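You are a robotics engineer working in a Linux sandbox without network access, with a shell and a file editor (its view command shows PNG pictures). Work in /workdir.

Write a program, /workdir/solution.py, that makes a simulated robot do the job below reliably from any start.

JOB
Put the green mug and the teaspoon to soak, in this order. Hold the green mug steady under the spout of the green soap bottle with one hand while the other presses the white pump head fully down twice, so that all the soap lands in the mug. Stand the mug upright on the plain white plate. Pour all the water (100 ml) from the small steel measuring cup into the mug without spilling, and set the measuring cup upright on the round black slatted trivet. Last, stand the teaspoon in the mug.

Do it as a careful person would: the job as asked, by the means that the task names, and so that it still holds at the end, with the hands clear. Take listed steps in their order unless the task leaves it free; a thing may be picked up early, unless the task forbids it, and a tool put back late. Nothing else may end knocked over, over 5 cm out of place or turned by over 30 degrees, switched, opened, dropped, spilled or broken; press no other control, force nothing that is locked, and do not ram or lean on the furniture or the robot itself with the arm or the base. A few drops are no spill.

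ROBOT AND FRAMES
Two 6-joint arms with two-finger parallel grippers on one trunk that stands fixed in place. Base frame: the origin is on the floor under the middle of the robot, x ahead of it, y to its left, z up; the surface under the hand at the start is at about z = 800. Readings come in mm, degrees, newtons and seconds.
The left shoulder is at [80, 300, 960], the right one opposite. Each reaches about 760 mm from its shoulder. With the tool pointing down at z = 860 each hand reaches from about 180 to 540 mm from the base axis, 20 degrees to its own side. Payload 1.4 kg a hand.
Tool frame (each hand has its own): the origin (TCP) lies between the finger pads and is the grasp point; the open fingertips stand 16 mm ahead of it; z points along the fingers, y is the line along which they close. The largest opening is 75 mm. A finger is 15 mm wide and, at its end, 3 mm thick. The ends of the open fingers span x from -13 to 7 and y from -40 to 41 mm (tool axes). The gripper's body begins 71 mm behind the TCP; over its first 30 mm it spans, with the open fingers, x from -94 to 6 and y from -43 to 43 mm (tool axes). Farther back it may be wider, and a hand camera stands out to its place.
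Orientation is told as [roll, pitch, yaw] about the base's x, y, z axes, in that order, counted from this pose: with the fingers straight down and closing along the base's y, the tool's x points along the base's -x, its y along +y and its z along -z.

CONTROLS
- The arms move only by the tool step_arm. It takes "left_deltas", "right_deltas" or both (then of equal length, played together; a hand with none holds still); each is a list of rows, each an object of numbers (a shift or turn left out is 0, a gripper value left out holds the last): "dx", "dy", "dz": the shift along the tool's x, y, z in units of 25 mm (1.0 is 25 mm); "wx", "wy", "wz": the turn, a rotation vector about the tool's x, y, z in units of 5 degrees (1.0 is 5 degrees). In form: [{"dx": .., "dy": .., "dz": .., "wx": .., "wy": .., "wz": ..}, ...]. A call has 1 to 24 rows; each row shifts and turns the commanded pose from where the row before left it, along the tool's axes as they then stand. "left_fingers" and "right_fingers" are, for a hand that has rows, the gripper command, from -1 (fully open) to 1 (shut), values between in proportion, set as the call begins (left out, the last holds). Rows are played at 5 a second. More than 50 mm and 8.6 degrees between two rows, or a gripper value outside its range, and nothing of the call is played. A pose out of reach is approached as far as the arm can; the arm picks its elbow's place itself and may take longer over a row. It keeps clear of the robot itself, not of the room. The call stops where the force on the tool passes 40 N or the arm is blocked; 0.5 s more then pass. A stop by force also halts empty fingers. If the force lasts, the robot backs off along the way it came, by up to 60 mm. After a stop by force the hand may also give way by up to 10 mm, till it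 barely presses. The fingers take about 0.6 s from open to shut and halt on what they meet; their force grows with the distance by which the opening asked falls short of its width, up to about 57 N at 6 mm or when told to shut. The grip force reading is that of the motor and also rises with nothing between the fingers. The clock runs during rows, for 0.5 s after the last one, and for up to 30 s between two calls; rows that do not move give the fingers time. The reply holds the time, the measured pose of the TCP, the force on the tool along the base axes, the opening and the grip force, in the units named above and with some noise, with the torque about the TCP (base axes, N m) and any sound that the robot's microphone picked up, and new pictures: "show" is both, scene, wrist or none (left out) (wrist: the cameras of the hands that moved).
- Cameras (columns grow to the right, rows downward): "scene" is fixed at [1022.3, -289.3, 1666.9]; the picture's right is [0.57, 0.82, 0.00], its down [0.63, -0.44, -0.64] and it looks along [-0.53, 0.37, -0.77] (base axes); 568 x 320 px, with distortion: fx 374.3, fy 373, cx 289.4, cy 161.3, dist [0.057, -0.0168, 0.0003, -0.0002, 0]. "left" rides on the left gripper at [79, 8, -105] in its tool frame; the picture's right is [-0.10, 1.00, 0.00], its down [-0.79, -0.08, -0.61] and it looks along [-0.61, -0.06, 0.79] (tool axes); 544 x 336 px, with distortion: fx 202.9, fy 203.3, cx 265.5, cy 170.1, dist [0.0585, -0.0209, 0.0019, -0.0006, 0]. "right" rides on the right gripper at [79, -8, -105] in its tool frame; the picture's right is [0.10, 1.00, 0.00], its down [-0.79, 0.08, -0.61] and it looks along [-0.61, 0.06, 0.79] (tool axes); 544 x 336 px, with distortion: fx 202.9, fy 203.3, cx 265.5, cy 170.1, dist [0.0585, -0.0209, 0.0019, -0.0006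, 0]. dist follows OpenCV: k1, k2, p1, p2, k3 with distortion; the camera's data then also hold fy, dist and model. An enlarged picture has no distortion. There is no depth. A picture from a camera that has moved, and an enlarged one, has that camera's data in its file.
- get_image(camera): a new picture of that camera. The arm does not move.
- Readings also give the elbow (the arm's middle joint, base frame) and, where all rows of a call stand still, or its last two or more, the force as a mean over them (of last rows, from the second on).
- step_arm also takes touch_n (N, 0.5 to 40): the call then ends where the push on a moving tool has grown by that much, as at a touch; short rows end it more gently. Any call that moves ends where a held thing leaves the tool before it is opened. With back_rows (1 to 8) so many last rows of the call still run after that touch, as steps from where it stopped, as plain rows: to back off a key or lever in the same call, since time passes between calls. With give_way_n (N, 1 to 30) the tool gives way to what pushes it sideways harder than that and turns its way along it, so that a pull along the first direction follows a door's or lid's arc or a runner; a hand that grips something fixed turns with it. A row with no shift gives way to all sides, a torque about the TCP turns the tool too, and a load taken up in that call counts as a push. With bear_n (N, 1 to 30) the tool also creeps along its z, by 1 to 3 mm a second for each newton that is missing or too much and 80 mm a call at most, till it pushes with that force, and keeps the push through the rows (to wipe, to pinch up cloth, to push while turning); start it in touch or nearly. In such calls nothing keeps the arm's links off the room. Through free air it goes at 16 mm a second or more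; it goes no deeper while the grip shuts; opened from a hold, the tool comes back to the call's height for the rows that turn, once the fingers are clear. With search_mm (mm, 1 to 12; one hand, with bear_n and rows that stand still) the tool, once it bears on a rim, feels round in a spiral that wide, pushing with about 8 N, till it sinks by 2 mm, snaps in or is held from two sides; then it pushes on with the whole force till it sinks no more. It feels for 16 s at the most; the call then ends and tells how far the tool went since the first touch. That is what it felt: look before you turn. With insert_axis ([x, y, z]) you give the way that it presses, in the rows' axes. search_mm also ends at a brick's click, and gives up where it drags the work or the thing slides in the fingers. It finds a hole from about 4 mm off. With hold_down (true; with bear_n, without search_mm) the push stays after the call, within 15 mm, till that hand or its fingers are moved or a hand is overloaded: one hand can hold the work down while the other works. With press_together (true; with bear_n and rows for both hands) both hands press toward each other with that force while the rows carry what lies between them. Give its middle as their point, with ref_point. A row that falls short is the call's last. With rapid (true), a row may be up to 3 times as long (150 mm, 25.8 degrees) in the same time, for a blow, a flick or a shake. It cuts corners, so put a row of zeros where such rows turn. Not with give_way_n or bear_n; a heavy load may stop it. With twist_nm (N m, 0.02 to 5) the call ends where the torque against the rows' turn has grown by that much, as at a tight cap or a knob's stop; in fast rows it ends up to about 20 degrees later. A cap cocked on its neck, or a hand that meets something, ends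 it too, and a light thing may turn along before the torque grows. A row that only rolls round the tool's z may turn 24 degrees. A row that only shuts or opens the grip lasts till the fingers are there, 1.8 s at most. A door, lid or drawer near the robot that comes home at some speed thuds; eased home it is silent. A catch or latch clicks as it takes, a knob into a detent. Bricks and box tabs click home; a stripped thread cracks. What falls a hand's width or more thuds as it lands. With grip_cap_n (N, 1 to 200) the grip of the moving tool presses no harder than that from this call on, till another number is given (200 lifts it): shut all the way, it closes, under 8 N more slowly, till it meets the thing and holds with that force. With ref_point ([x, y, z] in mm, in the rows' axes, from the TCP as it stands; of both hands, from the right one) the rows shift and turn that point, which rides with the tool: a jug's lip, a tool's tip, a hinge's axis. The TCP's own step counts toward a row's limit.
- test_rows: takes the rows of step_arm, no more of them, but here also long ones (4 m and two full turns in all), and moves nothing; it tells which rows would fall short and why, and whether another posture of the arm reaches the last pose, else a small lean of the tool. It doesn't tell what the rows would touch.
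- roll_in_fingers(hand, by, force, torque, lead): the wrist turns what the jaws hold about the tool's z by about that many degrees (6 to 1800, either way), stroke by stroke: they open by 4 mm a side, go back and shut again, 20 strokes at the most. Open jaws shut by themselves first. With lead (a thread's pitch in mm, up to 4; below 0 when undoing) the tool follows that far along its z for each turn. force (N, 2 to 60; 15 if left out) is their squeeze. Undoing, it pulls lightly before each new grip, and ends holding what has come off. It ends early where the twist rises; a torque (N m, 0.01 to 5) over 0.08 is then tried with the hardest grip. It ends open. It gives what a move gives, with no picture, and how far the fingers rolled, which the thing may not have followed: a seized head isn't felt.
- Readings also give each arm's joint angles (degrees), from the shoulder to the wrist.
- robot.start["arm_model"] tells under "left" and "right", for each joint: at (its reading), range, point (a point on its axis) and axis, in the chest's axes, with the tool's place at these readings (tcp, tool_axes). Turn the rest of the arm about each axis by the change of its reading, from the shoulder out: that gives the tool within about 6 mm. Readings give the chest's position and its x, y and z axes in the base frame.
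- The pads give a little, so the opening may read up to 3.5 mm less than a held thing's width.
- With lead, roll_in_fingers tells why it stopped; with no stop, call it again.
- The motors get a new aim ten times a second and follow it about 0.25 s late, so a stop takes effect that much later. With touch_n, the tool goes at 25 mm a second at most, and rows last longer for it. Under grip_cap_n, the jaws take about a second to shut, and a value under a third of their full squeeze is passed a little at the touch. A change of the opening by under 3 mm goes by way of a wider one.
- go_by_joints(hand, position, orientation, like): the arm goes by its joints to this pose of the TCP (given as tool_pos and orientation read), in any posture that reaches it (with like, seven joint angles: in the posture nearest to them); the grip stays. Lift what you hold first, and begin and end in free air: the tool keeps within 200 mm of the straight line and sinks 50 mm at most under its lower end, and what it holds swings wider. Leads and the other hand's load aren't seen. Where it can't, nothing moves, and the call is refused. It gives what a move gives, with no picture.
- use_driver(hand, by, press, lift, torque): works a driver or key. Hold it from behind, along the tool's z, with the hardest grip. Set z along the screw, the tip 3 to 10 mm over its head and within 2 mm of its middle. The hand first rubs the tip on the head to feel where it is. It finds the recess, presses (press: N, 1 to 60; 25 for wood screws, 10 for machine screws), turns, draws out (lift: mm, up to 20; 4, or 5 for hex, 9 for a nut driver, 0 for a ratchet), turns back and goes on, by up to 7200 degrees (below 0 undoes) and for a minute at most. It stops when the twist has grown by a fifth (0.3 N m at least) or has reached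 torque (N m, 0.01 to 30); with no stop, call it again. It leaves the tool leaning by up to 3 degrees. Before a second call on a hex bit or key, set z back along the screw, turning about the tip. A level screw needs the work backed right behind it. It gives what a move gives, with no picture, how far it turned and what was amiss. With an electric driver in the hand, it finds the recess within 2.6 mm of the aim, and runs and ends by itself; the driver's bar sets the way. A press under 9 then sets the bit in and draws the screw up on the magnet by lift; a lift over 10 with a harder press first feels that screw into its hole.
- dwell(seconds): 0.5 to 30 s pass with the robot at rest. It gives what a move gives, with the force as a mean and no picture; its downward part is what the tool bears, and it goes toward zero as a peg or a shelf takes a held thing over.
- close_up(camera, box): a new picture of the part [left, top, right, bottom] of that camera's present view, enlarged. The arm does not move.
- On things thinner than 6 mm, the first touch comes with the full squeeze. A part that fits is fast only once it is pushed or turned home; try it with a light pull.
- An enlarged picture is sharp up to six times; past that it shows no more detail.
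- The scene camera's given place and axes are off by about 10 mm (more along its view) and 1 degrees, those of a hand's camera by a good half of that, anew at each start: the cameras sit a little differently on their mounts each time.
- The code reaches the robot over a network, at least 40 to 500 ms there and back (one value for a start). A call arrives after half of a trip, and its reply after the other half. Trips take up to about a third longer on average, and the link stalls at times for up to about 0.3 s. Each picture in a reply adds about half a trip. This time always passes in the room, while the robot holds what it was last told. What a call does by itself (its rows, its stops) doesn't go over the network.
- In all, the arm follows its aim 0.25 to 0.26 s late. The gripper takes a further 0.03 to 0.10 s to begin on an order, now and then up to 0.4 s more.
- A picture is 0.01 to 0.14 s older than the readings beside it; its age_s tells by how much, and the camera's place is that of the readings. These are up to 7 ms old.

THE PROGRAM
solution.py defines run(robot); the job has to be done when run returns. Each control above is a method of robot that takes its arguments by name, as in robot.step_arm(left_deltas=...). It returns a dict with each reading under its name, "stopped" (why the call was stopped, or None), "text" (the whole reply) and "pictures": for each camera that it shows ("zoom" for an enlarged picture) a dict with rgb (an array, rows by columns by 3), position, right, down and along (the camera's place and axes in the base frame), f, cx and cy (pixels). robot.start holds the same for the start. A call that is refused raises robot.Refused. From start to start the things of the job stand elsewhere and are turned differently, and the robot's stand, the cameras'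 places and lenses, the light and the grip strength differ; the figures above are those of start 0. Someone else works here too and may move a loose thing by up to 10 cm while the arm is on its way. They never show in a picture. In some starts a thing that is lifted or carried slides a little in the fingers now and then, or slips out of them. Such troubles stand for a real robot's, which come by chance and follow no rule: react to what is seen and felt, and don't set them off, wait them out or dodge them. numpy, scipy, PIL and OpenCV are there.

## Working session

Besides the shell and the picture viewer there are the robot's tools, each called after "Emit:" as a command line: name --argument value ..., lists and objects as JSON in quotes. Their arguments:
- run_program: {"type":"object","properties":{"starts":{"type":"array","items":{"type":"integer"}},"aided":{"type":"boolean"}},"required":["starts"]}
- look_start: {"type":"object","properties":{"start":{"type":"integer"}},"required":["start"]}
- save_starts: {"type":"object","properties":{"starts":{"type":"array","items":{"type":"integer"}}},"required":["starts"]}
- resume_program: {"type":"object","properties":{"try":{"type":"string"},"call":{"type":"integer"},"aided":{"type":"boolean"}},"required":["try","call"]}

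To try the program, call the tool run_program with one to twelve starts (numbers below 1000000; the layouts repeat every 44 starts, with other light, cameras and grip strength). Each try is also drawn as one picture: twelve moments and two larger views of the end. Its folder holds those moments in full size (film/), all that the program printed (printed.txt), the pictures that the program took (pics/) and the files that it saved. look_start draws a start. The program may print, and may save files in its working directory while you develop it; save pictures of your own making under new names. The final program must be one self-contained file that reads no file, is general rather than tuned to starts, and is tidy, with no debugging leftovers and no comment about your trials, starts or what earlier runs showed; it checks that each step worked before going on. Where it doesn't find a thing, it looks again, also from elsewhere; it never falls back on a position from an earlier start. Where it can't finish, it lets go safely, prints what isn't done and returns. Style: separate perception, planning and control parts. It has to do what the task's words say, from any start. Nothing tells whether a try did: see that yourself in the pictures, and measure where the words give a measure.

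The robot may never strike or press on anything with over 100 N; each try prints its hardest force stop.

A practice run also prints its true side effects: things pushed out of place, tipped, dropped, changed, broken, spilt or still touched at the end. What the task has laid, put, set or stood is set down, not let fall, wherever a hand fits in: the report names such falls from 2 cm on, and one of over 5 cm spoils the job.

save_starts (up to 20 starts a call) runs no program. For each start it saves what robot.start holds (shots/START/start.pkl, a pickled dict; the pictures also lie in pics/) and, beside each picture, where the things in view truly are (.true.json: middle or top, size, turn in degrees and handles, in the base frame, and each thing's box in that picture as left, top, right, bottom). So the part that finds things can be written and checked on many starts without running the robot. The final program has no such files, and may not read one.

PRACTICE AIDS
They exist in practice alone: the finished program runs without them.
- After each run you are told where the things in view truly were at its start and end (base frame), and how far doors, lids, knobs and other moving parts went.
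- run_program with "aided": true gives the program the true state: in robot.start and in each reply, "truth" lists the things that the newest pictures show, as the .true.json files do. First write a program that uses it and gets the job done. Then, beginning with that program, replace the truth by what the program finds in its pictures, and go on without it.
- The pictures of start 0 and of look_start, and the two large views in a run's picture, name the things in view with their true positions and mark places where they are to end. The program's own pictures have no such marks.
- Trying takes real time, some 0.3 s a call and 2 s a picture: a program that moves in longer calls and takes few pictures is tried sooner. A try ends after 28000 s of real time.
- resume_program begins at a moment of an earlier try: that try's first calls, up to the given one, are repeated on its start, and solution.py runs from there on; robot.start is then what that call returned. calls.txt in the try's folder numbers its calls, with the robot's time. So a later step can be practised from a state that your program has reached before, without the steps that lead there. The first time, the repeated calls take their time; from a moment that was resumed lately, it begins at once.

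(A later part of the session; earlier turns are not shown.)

Emit:
run_program --starts '[200,201,202,203,204,205,206,207,208,209,210,211]'

```text
start 200: the program ran to its end; ended at 535 s after 477 calls; force stops 0; side effects: none; picture: runs/048_start200/film.png
truly, at the start (base frame, mm): mug middle [410.0, -23.0, 847.0], turned 172.0 degrees; soap pump middle [519.0, -50.0, 965.0], slid to -0.0 (shut 0.0, open 13.0); side plate middle [388.0, -214.0, 810.0], turned 176.0 degrees; measuring cup middle [409.0, 89.0, 826.0], turned -175.0 degrees; trivet middle [726.0, 64.0, 809.0], turned -18.0 degrees; teaspoon middle [511.0, 301.0, 807.0], turned -132.0 degrees; kitchen roll middle [320.0, -500.0, 915.0], turned 90.0 degrees; soap bottle middle [530.0, -50.0, 866.0], turned 0.0 degrees; plastic cup middle [723.0, -274.0, 841.0], turned 65.0 degrees; measuring jug middle [730.0, 300.0, 872.0], turned 50.0 degrees; small tray middle [717.0, -224.0, 810.0], turned 90.0 degrees; frying pan middle [686.0, -466.0, 840.0], turned 109.0 degrees
truly, at the end (base frame, mm): mug middle [379.0, -207.0, 854.0], turned 135.0 degrees; soap pump middle [519.0, -50.0, 965.0], slid to -0.0 (shut 0.0, open 13.0); side plate middle [388.0, -214.0, 810.0], turned 176.0 degrees; measuring cup middle [692.0, 83.0, 844.0], turned 149.0 degrees; trivet middle [726.0, 64.0, 809.0], turned -18.0 degrees; teaspoon middle [392.0, -241.0, 877.0], turned 85.0 degrees; kitchen roll middle [320.0, -500.0, 915.0], turned 90.0 degrees
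truly, parts that move: soap pump slides from 0 (shut) to 13 (open) mm: -0 at the start, -0 to 2.2 on the way, -0 at the end; thermometer button slides from 0 (shut) to 2 (open) mm: -0 at the start, -0 to -0 on the way, -0 at the end
All steps done.

start 201: the program ran to its end; ended at 422 s after 433 calls; force stops 0; side effects: none; picture: runs/048_start201/film.png
truly, at the start (base frame, mm): mug middle [402.0, 38.0, 847.0], turned -158.0 degrees; soap pump middle [569.0, 0.0, 965.0], slid to -0.0 (shut 0.0, open 13.0); side plate middle [392.0, -213.0, 810.0], turned -139.0 degrees; measuring cup middle [409.0, 258.0, 826.0], turned 125.0 degrees; trivet middle [741.0, 85.0, 809.0], turned 173.0 degrees; teaspoon middle [560.0, 354.0, 807.0], turned 89.0 degrees; kitchen roll middle [370.0, -450.0, 915.0], turned 90.0 degrees; soap bottle middle [580.0, 0.0, 866.0], turned 0.0 degrees; plastic cup middle [773.0, -224.0, 841.0], turned 65.0 degrees; measuring jug middle [780.0, 350.0, 872.0], turned 50.0 degrees; small tray middle [767.0, -174.0, 810.0], turned 90.0 degrees; frying pan middle [736.0, -416.0, 840.0], turned 109.0 degrees
truly, at the end (base frame, mm): mug middle [393.0, -198.0, 854.0], turned 90.0 degrees; soap pump middle [569.0, 0.0, 965.0], slid to -0.0 (shut 0.0, open 13.0); side plate middle [392.0, -213.0, 810.0], turned -139.0 degrees; measuring cup middle [706.0, 93.0, 844.0], turned 165.0 degrees; trivet middle [741.0, 85.0, 809.0], turned 173.0 degrees; teaspoon middle [408.0, -232.0, 877.0], turned 137.0 degrees; kitchen roll middle [370.0, -450.0, 915.0], turned 90.0 degrees
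truly, parts that move: soap pump slides from 0 (shut) to 13 (open) mm: -0 at the start, -0 to 3.3 on the way, -0 at the end; thermometer button slides from 0 (shut) to 2 (open) mm: -0 at the start, -0 to -0 on the way, -0 at the end
All steps done.

start 202: the program ran to its end; ended at 526 s after 494 calls; force stops 0; side effects: none; picture: runs/048_start202/film.png
truly, at the start (base frame, mm): mug middle [441.0, 42.0, 847.0], turned 141.0 degrees; soap pump middle [569.0, 0.0, 965.0], slid to -0.0 (shut 0.0, open 13.0); side plate middle [439.0, -211.0, 810.0], turned -1.0 degrees; measuring cup middle [439.0, 345.0, 826.0], turned 102.0 degrees; trivet middle [749.0, 113.0, 809.0], turned 90.0 degrees; teaspoon middle [590.0, 216.0, 807.0], turned -96.0 degrees; kitchen roll middle [370.0, -450.0, 915.0], turned 90.0 degrees; soap bottle middle [580.0, 0.0, 866.0], turned 0.0 degrees; plastic cup middle [773.0, -224.0, 841.0], turned 65.0 degrees; measuring jug middle [780.0, 350.0, 872.0], turned 50.0 degrees; small tray middle [767.0, -174.0, 810.0], turned 90.0 degrees; frying pan middle [736.0, -416.0, 840.0], turned 109.0 degrees
truly, at the end (base frame, mm): mug middle [440.0, -197.0, 854.0], turned 90.0 degrees; soap pump middle [569.0, 0.0, 965.0], slid to -0.0 (shut 0.0, open 13.0); side plate middle [439.0, -211.0, 810.0], turned -1.0 degrees; measuring cup middle [694.0, 120.0, 844.0], turned -180.0 degrees; trivet middle [749.0, 113.0, 809.0], turned 90.0 degrees; teaspoon middle [457.0, -229.0, 877.0], turned 135.0 degrees; kitchen roll middle [370.0, -450.0, 915.0], turned 90.0 degrees
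truly, parts that move: soap pump slides from 0 (shut) to 13 (open) mm: -0 at the start, -0 to 2.9 on the way, -0 at the end; thermometer button slides from 0 (shut) to 2 (open) mm: -0 at the start, -0 to -0 on the way, -0 at the end
All steps done.

start 203: the program ran to its end; ended at 943 s after 714 calls; force stops 0; side effects: none; picture: runs/048_start203/film.png
truly, at the start (base frame, mm): mug middle [591.0, -179.0, 847.0], turned -147.0 degrees; soap pump middle [756.0, -22.0, 965.0], slid to -0.0 (shut 0.0, open 13.0); side plate middle [779.0, -288.0, 810.0], turned -72.0 degrees; measuring cup middle [446.0, 45.0, 826.0], turned -148.0 degrees; trivet middle [771.0, 177.0, 809.0], turned 135.0 degrees; teaspoon middle [566.0, 192.0, 807.0], turned -157.0 degrees; measuring jug middle [658.0, 375.0, 872.0], turned 95.0 degrees
truly, at the end (base frame, mm): mug middle [759.0, -286.0, 854.0], turned 176.0 degrees; soap pump middle [756.0, -23.0, 965.0], slid to -0.0 (shut 0.0, open 13.0); side plate middle [779.0, -288.0, 810.0], turned -72.0 degrees; measuring cup middle [731.0, 166.0, 844.0], turned -165.0 degrees; trivet middle [771.0, 177.0, 809.0], turned 135.0 degrees; teaspoon middle [788.0, -308.0, 878.0], turned 129.0 degrees
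truly, parts that move: soap pump slides from 0 (shut) to 13 (open) mm: -0 at the start, -0 to 2.9 on the way, -0 at the end
soap in the mug: the left arm was stopped: stopped in row 11 (left hand): the arm was blocked (hand on something outside); the commanded pose is now the measured one
soap in the mug: something holds the left hand up
soap in the mug: the left arm was stopped: stopped in row 12 (left hand): the arm was blocked (hand on something outside); the commanded pose is now the measured one
All steps done.

start 204: the program ran to its end; ended at 120 s after 119 calls; force stops 0; side effects: stored mug is still touched; picture: runs/048_start204/film.png
truly, at the start (base frame, mm): mug middle [572.0, -85.0, 847.0], turned -107.0 degrees; soap pump middle [756.0, 49.0, 965.0], slid to -0.0 (shut 0.0, open 13.0); side plate middle [761.0, -218.0, 810.0], turned 28.0 degrees; measuring cup middle [450.0, 130.0, 826.0], turned 38.0 degrees; trivet middle [776.0, 262.0, 809.0], turned -42.0 degrees; teaspoon middle [624.0, 187.0, 807.0], turned -53.0 degrees; measuring jug middle [658.0, 445.0, 872.0], turned 95.0 degrees; soap bottle middle [764.0, 57.0, 866.0], turned 45.0 degrees
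truly, at the end (base frame, mm): mug middle [670.0, -44.0, 868.0], turned -135.0 degrees; soap pump middle [756.0, 49.0, 965.0], slid to -0.0 (shut 0.0, open 13.0); side plate middle [761.0, -218.0, 810.0], turned 28.0 degrees; measuring cup middle [450.0, 130.0, 826.0], turned 38.0 degrees; trivet middle [776.0, 262.0, 809.0], turned -42.0 degrees; teaspoon middle [624.0, 187.0, 807.0], turned -53.0 degrees; soap bottle middle [764.0, 57.0, 866.0], turned 45.0 degrees; small tray middle [1019.0, 65.0, 810.0], turned 135.0 degrees; plastic cup middle [1058.0, 35.0, 841.0], turned 110.0 degrees; kitchen roll middle [933.0, -410.0, 915.0], turned 135.0 degrees
truly, parts that move: soap pump slides from 0 (shut) to 13 (open) mm: -0 at the start, -0 to -0 on the way, -0 at the end
soap in the mug: the mug needs another way
soap in the mug: there is no place for the mug
soap in the mug: there is no place for the mug
soap in the mug: there is no place for the mug
soap in the mug: there is no place for the mug
soap in the mug: there is no place for the mug
soap in the mug: there is no place for the mug
soap in the mug: there is no place for the mug
soap in the mug: there is no place for the mug
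Giving up: there is no place for the mug
clearing the right hand: there is no place for the mug
Not done: soap in the mug, mug on the plate, water in the mug, measuring cup on the trivet, teaspoon in the mug

start 205: the program ran to its end; ended at 834 s after 684 calls; force stops 0; side effects: none; picture: runs/048_start205/film.png
truly, at the start (base frame, mm): mug middle [378.0, -244.0, 847.0], turned 18.0 degrees; soap pump middle [519.0, -250.0, 965.0], slid to -0.0 (shut 0.0, open 13.0); side plate middle [322.0, -502.0, 810.0], turned 169.0 degrees; measuring cup middle [310.0, -35.0, 826.0], turned 99.0 degrees; trivet middle [727.0, -133.0, 809.0], turned 78.0 degrees; teaspoon middle [535.0, -100.0, 807.0], turned 88.0 degrees; kitchen roll middle [320.0, -700.0, 915.0], turned 90.0 degrees; measuring jug middle [730.0, 100.0, 872.0], turned 50.0 degrees
truly, at the end (base frame, mm): mug middle [307.0, -513.0, 854.0], turned -133.0 degrees; soap pump middle [526.0, -252.0, 965.0], slid to -0.0 (shut 0.0, open 13.0); side plate middle [322.0, -502.0, 810.0], turned 169.0 degrees; measuring cup middle [689.0, -134.0, 844.0], turned 180.0 degrees; trivet middle [727.0, -133.0, 809.0], turned 78.0 degrees; teaspoon middle [340.0, -493.0, 877.0], turned 176.0 degrees; kitchen roll middle [320.0, -700.0, 915.0], turned 90.0 degrees; soap bottle middle [537.0, -253.0, 866.0], turned -6.0 degrees
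truly, parts that move: soap pump slides from 0 (shut) to 13 (open) mm: -0 at the start, -0 to 4.1 on the way, -0 at the end; thermometer button slides from 0 (shut) to 2 (open) mm: -0 at the start, -0 to -0 on the way, -0 at the end
soap in the mug: the left arm was stopped: stopped in row 11 (left hand): the arm was blocked (hand on something outside); the commanded pose is now the measured one
soap in the mug: something holds the left hand up
All steps done.

start 206: the program ran to its end; ended at 795 s after 624 calls; force stops 0; side effects: none; picture: runs/048_start206/film.png
truly, at the start (base frame, mm): mug middle [340.0, -185.0, 847.0], turned -179.0 degrees; soap pump middle [519.0, -250.0, 965.0], slid to -0.0 (shut 0.0, open 13.0); side plate middle [341.0, -465.0, 810.0], turned -23.0 degrees; measuring cup middle [340.0, 3.0, 826.0], turned -135.0 degrees; trivet middle [753.0, -155.0, 809.0], turned 179.0 degrees; teaspoon middle [575.0, -83.0, 807.0], turned 107.0 degrees; soap bottle middle [530.0, -250.0, 866.0], turned 0.0 degrees; small tray middle [717.0, -424.0, 810.0], turned 90.0 degrees; plastic cup middle [723.0, -474.0, 841.0], turned 65.0 degrees; measuring jug middle [730.0, 100.0, 872.0], turned 50.0 degrees; kitchen roll middle [320.0, -700.0, 915.0], turned 90.0 degrees
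truly, at the end (base frame, mm): mug middle [339.0, -454.0, 854.0], turned 89.0 degrees; soap pump middle [522.0, -273.0, 965.0], slid to -0.0 (shut 0.0, open 13.0); side plate middle [341.0, -465.0, 810.0], turned -23.0 degrees; measuring cup middle [710.0, -156.0, 844.0], turned 179.0 degrees; trivet middle [753.0, -155.0, 809.0], turned 179.0 degrees; kitchen roll middle [320.0, -700.0, 915.0], turned 90.0 degrees; soap bottle middle [533.0, -274.0, 866.0], turned -6.0 degrees
truly, parts that move: soap pump slides from 0 (shut) to 13 (open) mm: -0 at the start, -0 to 4.1 on the way, -0 at the end; thermometer button slides from 0 (shut) to 2 (open) mm: -0 at the start, -0 to -0 on the way, -0 at the end
soap in the mug: the left arm was stopped: stopped in row 11 (left hand): the arm was blocked (hand on something outside); the commanded pose is now the measured one
soap in the mug: something holds the left hand up
soap in the mug: the left arm was stopped: stopped in row 16 (left hand): the arm was blocked (hand on something outside); the commanded pose is now the measured one
All steps done.

start 207: the program ran to its end; ended at 472 s after 431 calls; force stops 0; side effects: none; picture: runs/048_start207/film.png
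truly, at the start (base frame, mm): mug middle [390.0, 139.0, 847.0], turned -167.0 degrees; soap pump middle [569.0, 200.0, 965.0], slid to -0.0 (shut 0.0, open 13.0); side plate middle [388.0, -61.0, 810.0], turned 79.0 degrees; measuring cup middle [374.0, 367.0, 826.0], turned 146.0 degrees; trivet middle [757.0, 332.0, 809.0], turned -179.0 degrees; teaspoon middle [579.0, 330.0, 807.0], turned -86.0 degrees; kitchen roll middle [370.0, -250.0, 915.0], turned 90.0 degrees; skimmer middle [400.0, -550.0, 809.0], turned 90.0 degrees; soap bottle middle [580.0, 200.0, 866.0], turned 0.0 degrees; tongs middle [535.0, -555.0, 815.0], turned 90.0 degrees; oil bottle middle [450.0, -800.0, 931.0], turned 90.0 degrees; frying pan middle [736.0, -216.0, 840.0], turned 109.0 degrees; lid middle [450.0, -800.0, 1058.0], turned 90.0 degrees
truly, at the end (base frame, mm): mug middle [373.0, -54.0, 854.0], turned 150.0 degrees; soap pump middle [569.0, 200.0, 965.0], slid to -0.0 (shut 0.0, open 13.0); side plate middle [388.0, -61.0, 810.0], turned 79.0 degrees; measuring cup middle [719.0, 324.0, 844.0], turned -165.0 degrees; trivet middle [757.0, 332.0, 809.0], turned -179.0 degrees; teaspoon middle [402.0, -79.0, 876.0], turned 131.0 degrees; kitchen roll middle [370.0, -250.0, 915.0], turned 90.0 degrees; skimmer middle [400.0, -550.0, 809.0], turned 90.0 degrees; lid middle [450.0, -800.0, 1058.0], turned 90.0 degrees
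truly, parts that move: soap pump slides from 0 (shut) to 13 (open) mm: -0 at the start, -0 to 3.6 on the way, -0 at the end; thermometer button slides from 0 (shut) to 2 (open) mm: -0 at the start, -0 to -0 on the way, -0 at the end
All steps done.

start 208: the program ran to its end; ended at 629 s after 581 calls; force stops 0; side effects: none; picture: runs/048_start208/film.png
truly, at the start (base frame, mm): mug middle [505.0, 25.0, 847.0], turned 158.0 degrees; soap pump middle [619.0, 50.0, 965.0], slid to -0.0 (shut 0.0, open 13.0); side plate middle [468.0, -191.0, 810.0], turned -102.0 degrees; measuring cup middle [460.0, 205.0, 826.0], turned -37.0 degrees; trivet middle [770.0, 180.0, 809.0], turned 90.0 degrees; teaspoon middle [621.0, 300.0, 807.0], turned 86.0 degrees; kitchen roll middle [420.0, -400.0, 915.0], turned 90.0 degrees; frying pan middle [786.0, -366.0, 840.0], turned 109.0 degrees; plastic cup middle [823.0, -174.0, 841.0], turned 65.0 degrees; soap bottle middle [630.0, 50.0, 866.0], turned 0.0 degrees; small tray middle [817.0, -124.0, 810.0], turned 90.0 degrees; skimmer middle [450.0, -700.0, 809.0], turned 90.0 degrees; tongs middle [585.0, -705.0, 815.0], turned 90.0 degrees; measuring jug middle [830.0, 400.0, 872.0], turned 50.0 degrees
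truly, at the end (base frame, mm): mug middle [457.0, -190.0, 854.0], turned -179.0 degrees; soap pump middle [619.0, 50.0, 965.0], slid to -0.0 (shut 0.0, open 13.0); side plate middle [468.0, -191.0, 810.0], turned -102.0 degrees; measuring cup middle [714.0, 168.0, 844.0], turned -179.0 degrees; trivet middle [770.0, 180.0, 809.0], turned 90.0 degrees; teaspoon middle [489.0, -207.0, 877.0], turned 139.0 degrees; kitchen roll middle [420.0, -400.0, 915.0], turned 90.0 degrees
truly, parts that move: soap pump slides from 0 (shut) to 13 (open) mm: -0 at the start, -0 to 2.9 on the way, -0 at the end
All steps done.

start 209: the program ran to its end; ended at 931 s after 869 calls; force stops 0; side effects: measuring cup tipped; spilled 99 ml or g; measuring cup was dropped, not set down; something was spilt; picture: runs/048_start209/film.png
truly, at the start (base frame, mm): mug middle [385.0, -78.0, 847.0], turned 96.0 degrees; soap pump middle [519.0, -150.0, 965.0], slid to -0.0 (shut 0.0, open 13.0); side plate middle [383.0, -383.0, 810.0], turned -174.0 degrees; measuring cup middle [360.0, 116.0, 826.0], turned 53.0 degrees; trivet middle [731.0, -50.0, 809.0], turned 81.0 degrees; teaspoon middle [544.0, -19.0, 807.0], turned -11.0 degrees; soap bottle middle [530.0, -150.0, 866.0], turned 0.0 degrees; kitchen roll middle [320.0, -600.0, 915.0], turned 90.0 degrees; small tray middle [717.0, -324.0, 810.0], turned 90.0 degrees; plastic cup middle [723.0, -374.0, 841.0], turned 65.0 degrees; measuring jug middle [730.0, 200.0, 872.0], turned 50.0 degrees
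truly, at the end (base frame, mm): mug middle [402.0, -381.0, 854.0], turned 14.0 degrees; soap pump middle [519.0, -150.0, 965.0], slid to -0.0 (shut 0.0, open 13.0); side plate middle [383.0, -383.0, 810.0], turned -174.0 degrees; measuring cup middle [318.0, 92.0, 827.0], turned 140.0 degrees; trivet middle [731.0, -50.0, 809.0], turned 81.0 degrees; teaspoon middle [544.0, -19.0, 807.0], turned -11.0 degrees; kitchen roll middle [320.0, -600.0, 915.0], turned 90.0 degrees
truly, parts that move: soap pump slides from 0 (shut) to 13 (open) mm: -0 at the start, -0 to 3 on the way, -0 at the end; thermometer button slides from 0 (shut) to 2 (open) mm: -0 at the start, -0 to -0 on the way, -0 at the end
water in the mug: the right arm was stopped: stopped in row 12 (right hand): the held thing left the tool; the commanded pose is now the measured one
water in the mug: no hand gets at the cup
water in the mug: no hand gets at the cup
water in the mug: no hand gets at the cup
water in the mug: no hand gets at the cup
water in the mug: no hand gets at the cup
water in the mug: no hand gets at the cup
water in the mug: no hand gets at the cup
water in the mug: no hand gets at the cup
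Giving up: no hand gets at the cup
Not done: water in the mug, measuring cup on the trivet, teaspoon in the mug
In doubt: the cup fell with the water in it, so some may have been spilt

start 210: the program ran to its end; ended at 573 s after 468 calls; force stops 0; side effects: none; picture: runs/048_start210/film.png
truly, at the start (base frame, mm): mug middle [353.0, -166.0, 847.0], turned -18.0 degrees; soap pump middle [519.0, -150.0, 965.0], slid to -0.0 (shut 0.0, open 13.0); side plate middle [440.0, -350.0, 810.0], turned 90.0 degrees; measuring cup middle [374.0, 110.0, 826.0], turned 154.0 degrees; trivet middle [709.0, -26.0, 809.0], turned 84.0 degrees; teaspoon middle [554.0, 222.0, 807.0], turned -88.0 degrees; soap bottle middle [530.0, -150.0, 866.0], turned 0.0 degrees; kitchen roll middle [320.0, -600.0, 915.0], turned 90.0 degrees; small tray middle [717.0, -324.0, 810.0], turned 90.0 degrees; plastic cup middle [723.0, -374.0, 841.0], turned 65.0 degrees; measuring jug middle [730.0, 200.0, 872.0], turned 50.0 degrees
truly, at the end (base frame, mm): mug middle [462.0, -351.0, 854.0], turned 1.0 degrees; soap pump middle [519.0, -150.0, 965.0], slid to -0.0 (shut 0.0, open 13.0); side plate middle [440.0, -350.0, 810.0], turned 90.0 degrees; measuring cup middle [675.0, -4.0, 844.0], turned 151.0 degrees; trivet middle [709.0, -26.0, 809.0], turned 84.0 degrees; teaspoon middle [458.0, -371.0, 879.0], turned 127.0 degrees; kitchen roll middle [320.0, -600.0, 915.0], turned 90.0 degrees
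truly, parts that move: soap pump slides from 0 (shut) to 13 (open) mm: -0 at the start, -0 to 3.9 on the way, -0 at the end; thermometer button slides from 0 (shut) to 2 (open) mm: -0 at the start, -0 to -0 on the way, -0 at the end
All steps done.

start 211: the program ran to its end; ended at 807 s after 627 calls; force stops 0; side effects: none; picture: runs/048_start211/film.png
truly, at the start (base frame, mm): mug middle [580.0, -216.0, 847.0], turned -132.0 degrees; soap pump middle [756.0, -93.0, 965.0], slid to -0.0 (shut 0.0, open 13.0); side plate middle [785.0, -382.0, 810.0], turned -23.0 degrees; measuring cup middle [403.0, -39.0, 826.0], turned 176.0 degrees; trivet middle [815.0, 138.0, 809.0], turned 59.0 degrees; teaspoon middle [531.0, 77.0, 807.0], turned 39.0 degrees; measuring jug middle [658.0, 304.0, 872.0], turned 95.0 degrees; soap bottle middle [764.0, -85.0, 866.0], turned 45.0 degrees
truly, at the end (base frame, mm): mug middle [753.0, -410.0, 854.0], turned 177.0 degrees; soap pump middle [758.0, -88.0, 965.0], slid to -0.0 (shut 0.0, open 13.0); side plate middle [785.0, -382.0, 810.0], turned -23.0 degrees; measuring cup middle [444.0, -122.0, 826.0], turned 166.0 degrees; trivet middle [815.0, 138.0, 809.0], turned 59.0 degrees; teaspoon middle [531.0, 77.0, 807.0], turned 39.0 degrees
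truly, parts that move: soap pump slides from 0 (shut) to 13 (open) mm: -0 at the start, -0 to 3.5 on the way, -0 at the end
soap in the mug: the right arm was stopped: stopped in row 13 (right hand): the arm was blocked (hand on something outside); the commanded pose is now the measured one
soap in the mug: something holds the left hand up
water in the mug: the cup needs another way
water in the mug: the mug is gone from its place
Giving up: the mug was not found
Not done: water in the mug, measuring cup on the trivet, teaspoon in the mug
```

```bash
cd /workdir; cat src/d_control.py
```

```text
from c_planning import *  # dev-only

# ======================================================================================
# CONTROL: moving the soft arms
# ======================================================================================

ROW_SHIFT, ROW_TURN, ROW_JOINT = 42.0, 7.0, 7.0
MAX_ROWS, EASE_ROWS = 24, 3
FULL_OPENING = 75.0


class Arm:
    """One arm. Paths are joint angles as the motors read them.

    The command leads each joint by its friction and is raised by the sag under the load.
    """

    def __init__(self, robot, side):
        self.robot, self.side, self.listener = robot, side, None
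        self.load_point, self.load = np.zeros(3), 0.0
        self._read(robot.start)
        self._forget_command()

    def _read(self, reply):
        self.reply = reply
        self.joints = read_joints(reply, self.side)
        self.opening = reply[self.side + "_gripper_width"]

    def _forget_command(self):
        self.aim, self.goal = self.joints.copy(), self.joints.copy()
        self.lead, self.bias = np.zeros(6), np.zeros(6)

    def _sag(self, joints, load):
        return joint_sag(joints, self.side, self.load_point, load)

    def rows(self, aims):
        """Rows of step_arm that take the command through these joint angles."""
        poses = forward(np.vstack([self.aim, aims]), self.side)
        steps = untwist(inverse(poses[:-1]) @ poses[1:]) / np.repeat([25.0, 5.0], 3)
        return [dict(zip(("dx", "dy", "dz", "wx", "wy", "wz"), map(float, step))) for step in steps]

    def can_play(self, aims):
        """Whether the robot would take the command through all these joint angles."""
        return "fall short" not in self.robot.test_rows(**{self.side + "_deltas": self.rows(aims)})["text"]

    def _play(self, aims, **options):
        reply = self.robot.step_arm(**{self.side + "_deltas": self.rows(aims)}, **options)
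        self._read(reply)
        self.listener(reply)
        self.aim = aims[-1]
        if reply["stopped"]:
            self._forget_command()
            raise Trouble(f"the {self.side} arm was stopped: {reply['stopped']}")

    def follow(self, path, speed=1.0, load=None):
        """Go along a path as far as the robot will, and tell if that is all. With load, the weight borne changes to it on the way."""
        path = np.vstack([self.goal, path])
        loads = np.linspace(self.load, self.load if load is None else load, len(path))
        leads = [self.lead]
        for step in np.diff(path, axis=0):
            leads.append(np.clip(leads[-1] + 2.0 * step, -DEADBAND, DEADBAND))
        aims = np.vstack([self.aim, (path + self.bias + leads - self._sag(path, loads))[1:]])
        aims = np.clip(aims, JOINT_LOW - [0, 1, 1.5, 0.7, 0.7, 0.7], JOINT_HIGH + 0.7)
        poses = forward(aims, self.side)
        steps = untwist(inverse(poses[:-1]) @ poses[1:])
        cost = np.max([length(steps[:, :3]) / ROW_SHIFT, length(steps[:, 3:]) / ROW_TURN,
                       np.abs(np.diff(aims, axis=0)).max(1) / ROW_JOINT], axis=0) / speed
        progress = np.r_[0.0, np.cumsum(cost + 1e-6)]
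        calls = int(np.ceil(progress[-1] / (MAX_ROWS - EASE_ROWS - 1)))
        for call in range(calls):
            share = progress[-1] / calls
            count = int(np.ceil(share)) + (EASE_ROWS if share > 0.4 else 1)
            pace = np.minimum(np.minimum(np.arange(count), np.arange(count)[::-1]) + 1.0, EASE_ROWS + 1)
            at = share * (call + np.cumsum(pace) / pace.sum())
            part = np.stack([np.interp(at, progress, column) for column in np.c_[aims, path, leads, loads].T], -1)
            if not self.can_play(part[:, :6]):
                return False
            self.goal, self.lead, self.load = part[-1, 6:12], part[-1, 12:18], part[-1, 18]
            self._play(part[:, :6])
        return True

    def miss(self):
        """How far the tool reads from where it should be."""
        return length(forward(self.joints, self.side)[:3, 3] - forward(self.goal, self.side)[:3, 3])

    def hindered(self):
        """Whether a joint trails its command by more than friction and load explain."""
        return (np.abs(self.aim + self._sag(self.joints, self.load) - self.joints) > DEADBAND + 2.0).any()

    def settle(self):
        """Nudge the command until the joints read what they should."""
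        for within in (2.0, 2.0, 2.0, 5.0, 5.0, 5.0):
            error = self.goal - self.joints
            if self.miss() < within and np.abs(error).max() < within / 2.0 or within > 2.0 and self.hindered():
                return
            way = np.sign(error) * (np.abs(error) > 0.3 * DEADBAND)
            slack = np.where(way == 0, 0.0, way * DEADBAND - self.lead)
            self.bias += np.where(np.abs(slack) < 0.5 * DEADBAND, 0.9 * error * np.abs(way),
                                  way * np.maximum(np.abs(error) - np.abs(slack), 0.0))
            self.lead = self.lead + slack
            self.follow(self.goal[None], 0.5)

    def fingers(self, opening, force=200.0):
        """Open to a width; at zero, shut with at most that force."""
        command = float(np.clip(1.0 - 2.0 * opening / FULL_OPENING, -1.0, 1.0))
        self._play(np.tile(self.aim, (6, 1)), grip_cap_n=force, **{self.side + "_fingers": command})

    def _pressing(self, bottom, share=1.0):
        return np.linspace(self.aim, pressing_aim(bottom, self.side, share) + self.bias + self.lead, 10)

    def can_stroke(self, bottom):
        return self.can_play(self._pressing(bottom)[1:])

    def stroke(self, bottom):
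        """Press down toward these joint angles and let up again in one call, with as much force to spare as there is room for."""
        firmer = (self._pressing(bottom, share) for share in (1.3, 1.2, 1.1))
        down = next((down for down in firmer if self.can_play(down[1:])), self._pressing(bottom))
        self._play(np.vstack([down[1:], np.tile(down[-1], (6, 1)), down[-2::-1]]))

    def softness(self):
        """How far the load's point sinks for each newton."""
        places = carry(forward(np.array([self.goal, self.goal + self._sag(self.goal, 1.0)]), self.side), self.load_point)
        return places[0, 2] - places[1, 2]


class Mover:
    """Moves both arms among the things. Poses are where the tools truly are."""

    WATCH_DISTANCE = 90.0

    def __init__(self, arms, planner):
        self.arms, self.planner, self.belief = arms, planner, planner.belief
        self.floor = TABLE_Z
        for arm in arms.values():
            arm.listener = self.belief.read

    def held(self, side):
        return next((name for name, holder in self.belief.holder.items() if holder == side), None)

    def space(self, side):
        return self.planner.space(side, hollow=("mug",), floor=self.floor)

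    def go(self, side, joints, watch=None):
        """Take an arm to a posture along a free route, if there is one; call watch shortly before it arrives."""
        arm, name = self.arms[side], self.held(side)
        if np.abs(joints - arm.goal).max() < 0.5:
            return True
        hold, speed = (None, 0.9) if name is None else (inverse(self.belief.local(name)), 0.6)
        legs = joint_room(joints) > 0.0 and Router(self.space(side), arm.opening, name, hold).route(arm.goal, joints)
        for leg in legs or ():
            near = length(forward(leg, side)[:, :3, 3] - forward(joints, side)[:3, 3]) < self.WATCH_DISTANCE
            if watch is not None and near[-1] and not near[0]:
                if not arm.follow(leg[:near.argmax()], speed):
                    return False
                watch()
                leg = leg[near.argmax():]
            if not arm.follow(leg, speed):
                return False
        return bool(legs)

    def go_to(self, side, tool, watch=None):
        return self.go(side, self.space(side).joints(tool), watch)

    def sweep(self, side, tools, speed=0.4, load=None):
        """Take the tool through these poses."""
        path = self.space(side).joints(tools)
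        if joint_room(path).min() < -1.0 or not self.arms[side].follow(path, speed, load):
            raise Trouble(f"the {side} arm does not reach")

    def goal(self, side):
        return self.space(side).tool(self.arms[side].goal)

    def glide(self, side, tool, speed=0.4, load=None):
        self.sweep(side, between(self.goal(side), tool, 8), speed, load)

    def aim(self, side, tool, speed=0.4):
        """Go straight to a pose and correct what the soft joints leave."""
        self.glide(side, tool, speed)
        self.arms[side].settle()
        if self.arms[side].miss() > 9.0:
            raise Trouble(f"something holds the {side} hand up")

    def rise(self, side, height):
        """Lift an empty hand out from among the things."""
        arm = self.arms[side]
        if self.belief.tool(side)[2, 3] < height - 15.0:
            for leg in way_up(self.planner.space(side, hollow=("mug",)), arm.goal, arm.opening, height) or ():
                if not arm.follow(leg, 0.5):
                    return

    def headroom(self, side, tool):
        """How far to lift a thing that has been taken at this pose: something may stand out over it."""
        name, heights = self.held(side), np.array([22.0, 35.0, HOVER])
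        load = load_beads(name, inverse(self.belief.local(name)))
        costs = self.space(side).strain(raised(tool, heights)[:, None], self.arms[side].opening, load, tuple(PROFILES))
        return heights[np.argmin(costs - 0.03 * heights)]

    def sweep_high(self, side, tools, height, ignore):
        """Take the held thing through these poses, raised by as much of a height as there is room for. Tells if there was a way."""
        name, shares = self.held(side), np.array([0.0, 0.5, 1.0])
        lifts = height * np.outer(shares, ramp(np.arange(len(tools) + 1), 0.0, 0.25 * len(tools)))
        lifts[:, -1] = height
        paths = raised(np.concatenate([tools, tools[-1:]]), lifts)
        costs = self.space(side).strain(paths, self.arms[side].opening, load_beads(name, inverse(self.belief.local(name))), ignore)
        if np.isfinite(costs).any():
            self.sweep(side, paths[np.argmin(costs - 2.0 * shares)], 0.8)
        return np.isfinite(costs).any()

    def back_off(self, side):
        """Draw open fingers back from what they have let go of, as far as there is room, and lift them."""
        space, start = self.planner.space(side, hollow=("mug",)), self.goal(side)
        aways = start @ shift(np.outer([-35.0, -22.0, -10.0, 0.0], UP))
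        costs = space.strain(np.stack([aways, raised(aways, 30.0), raised(aways, 60.0)], 1), self.arms[side].opening)
        away = aways[np.argmin(costs + [0.0, 0.5, 1.0, 1.5])] if np.isfinite(costs).any() else start
        self.glide(side, away, 0.2, load=0.0)
        self.glide(side, raised(away, 60.0))

    def park(self, side):
        if not self.go(side, PARK[side]):
            self.rise(side, CLEAR_HEIGHT)
            if not self.go(side, PARK[side]):
                raise Trouble(f"the {side} arm finds no way back")
```

View /workdir/runs/048_start211/film.png

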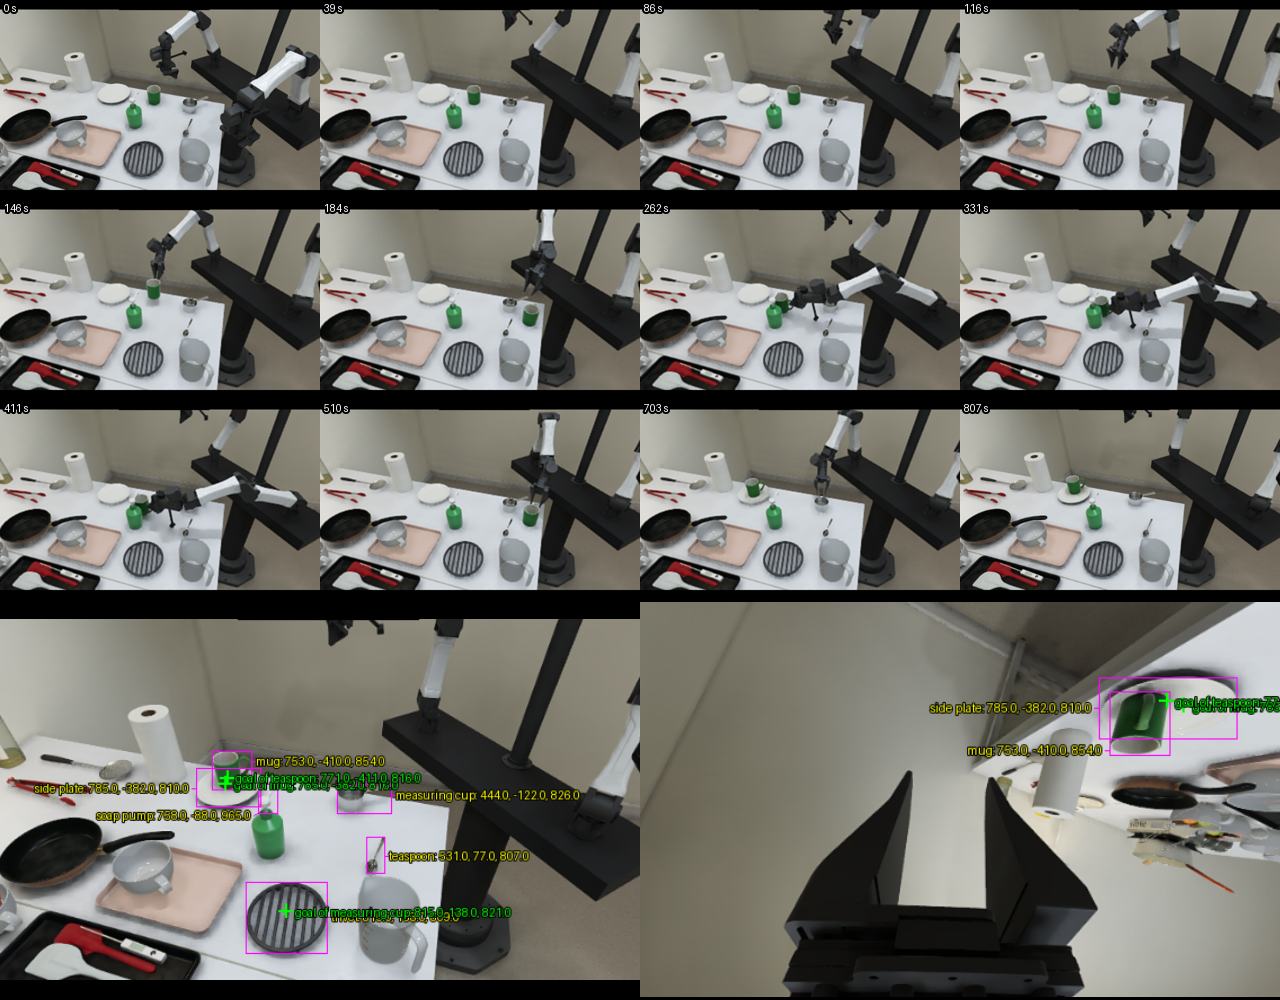

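```bash
cd /workdir; ls runs | tail -30 | tr '\n' ' '; ls runs/041_start127 | head -20 | tr '\n' ' '; ls runs/048_start211; find runs -name "solution*.py" | tail -3; grep -n "def pressing_aim" -A14 src/*.py
```

```text
042_start127 043_start124 044_start122 044_start3 044_start46 044_start48 044_start49 044_start71 044_start79 044_start86 045_start122 045_start3 045_start46 045_start79 046_start122 046_start3 047_start122 047_start3 048_start200 048_start201 048_start202 048_start203 048_start204 048_start205 048_start206 048_start207 048_start208 048_start209 048_start210 048_start211 belief21.pkl belief79.pkl calls.txt film film.png log.txt pics printed.txt solution.py stands125.pkl table.png track001.pkl track002.pkl track003.pkl track004.pkl track005.pkl track006.pkl track007.pkl track008.pkl track009.pkl calls.txt
film
film.png
pics
printed.txt
solution.py
runs/045_start46/solution.py
runs/032_start25/solution.py
runs/035_start36/solution.py
src/c_planning.py:465:def pressing_aim(joints, side, share=1.0):
src/c_planning.py-466-    """The command under which the soft joints press the fingertips down."""
src/c_planning.py-467-    return joints + joint_sag(joints, side, FINGERTIP, share * PUMP_FORCE)
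src/c_planning.py-468-
src/c_planning.py-469-
src/c_planning.py-470-def coarse(parts):
src/c_planning.py-471-    """Fewer beads for the parts of an arm, in one list."""
src/c_planning.py-472-    return np.vstack([part[..., ::3 if part.shape[-2] > 12 else 1, :].reshape(-1, 4) for part in parts])
src/c_planning.py-473-
src/c_planning.py-474-
src/c_planning.py-475-@dataclass
src/c_planning.py-476-class Press:
src/c_planning.py-477-    """One of the press_paths, with the beads that the arm sweeps through, and those of its command."""
src/c_planning.py-478-    way: int
src/c_planning.py-479-    cost: float
```

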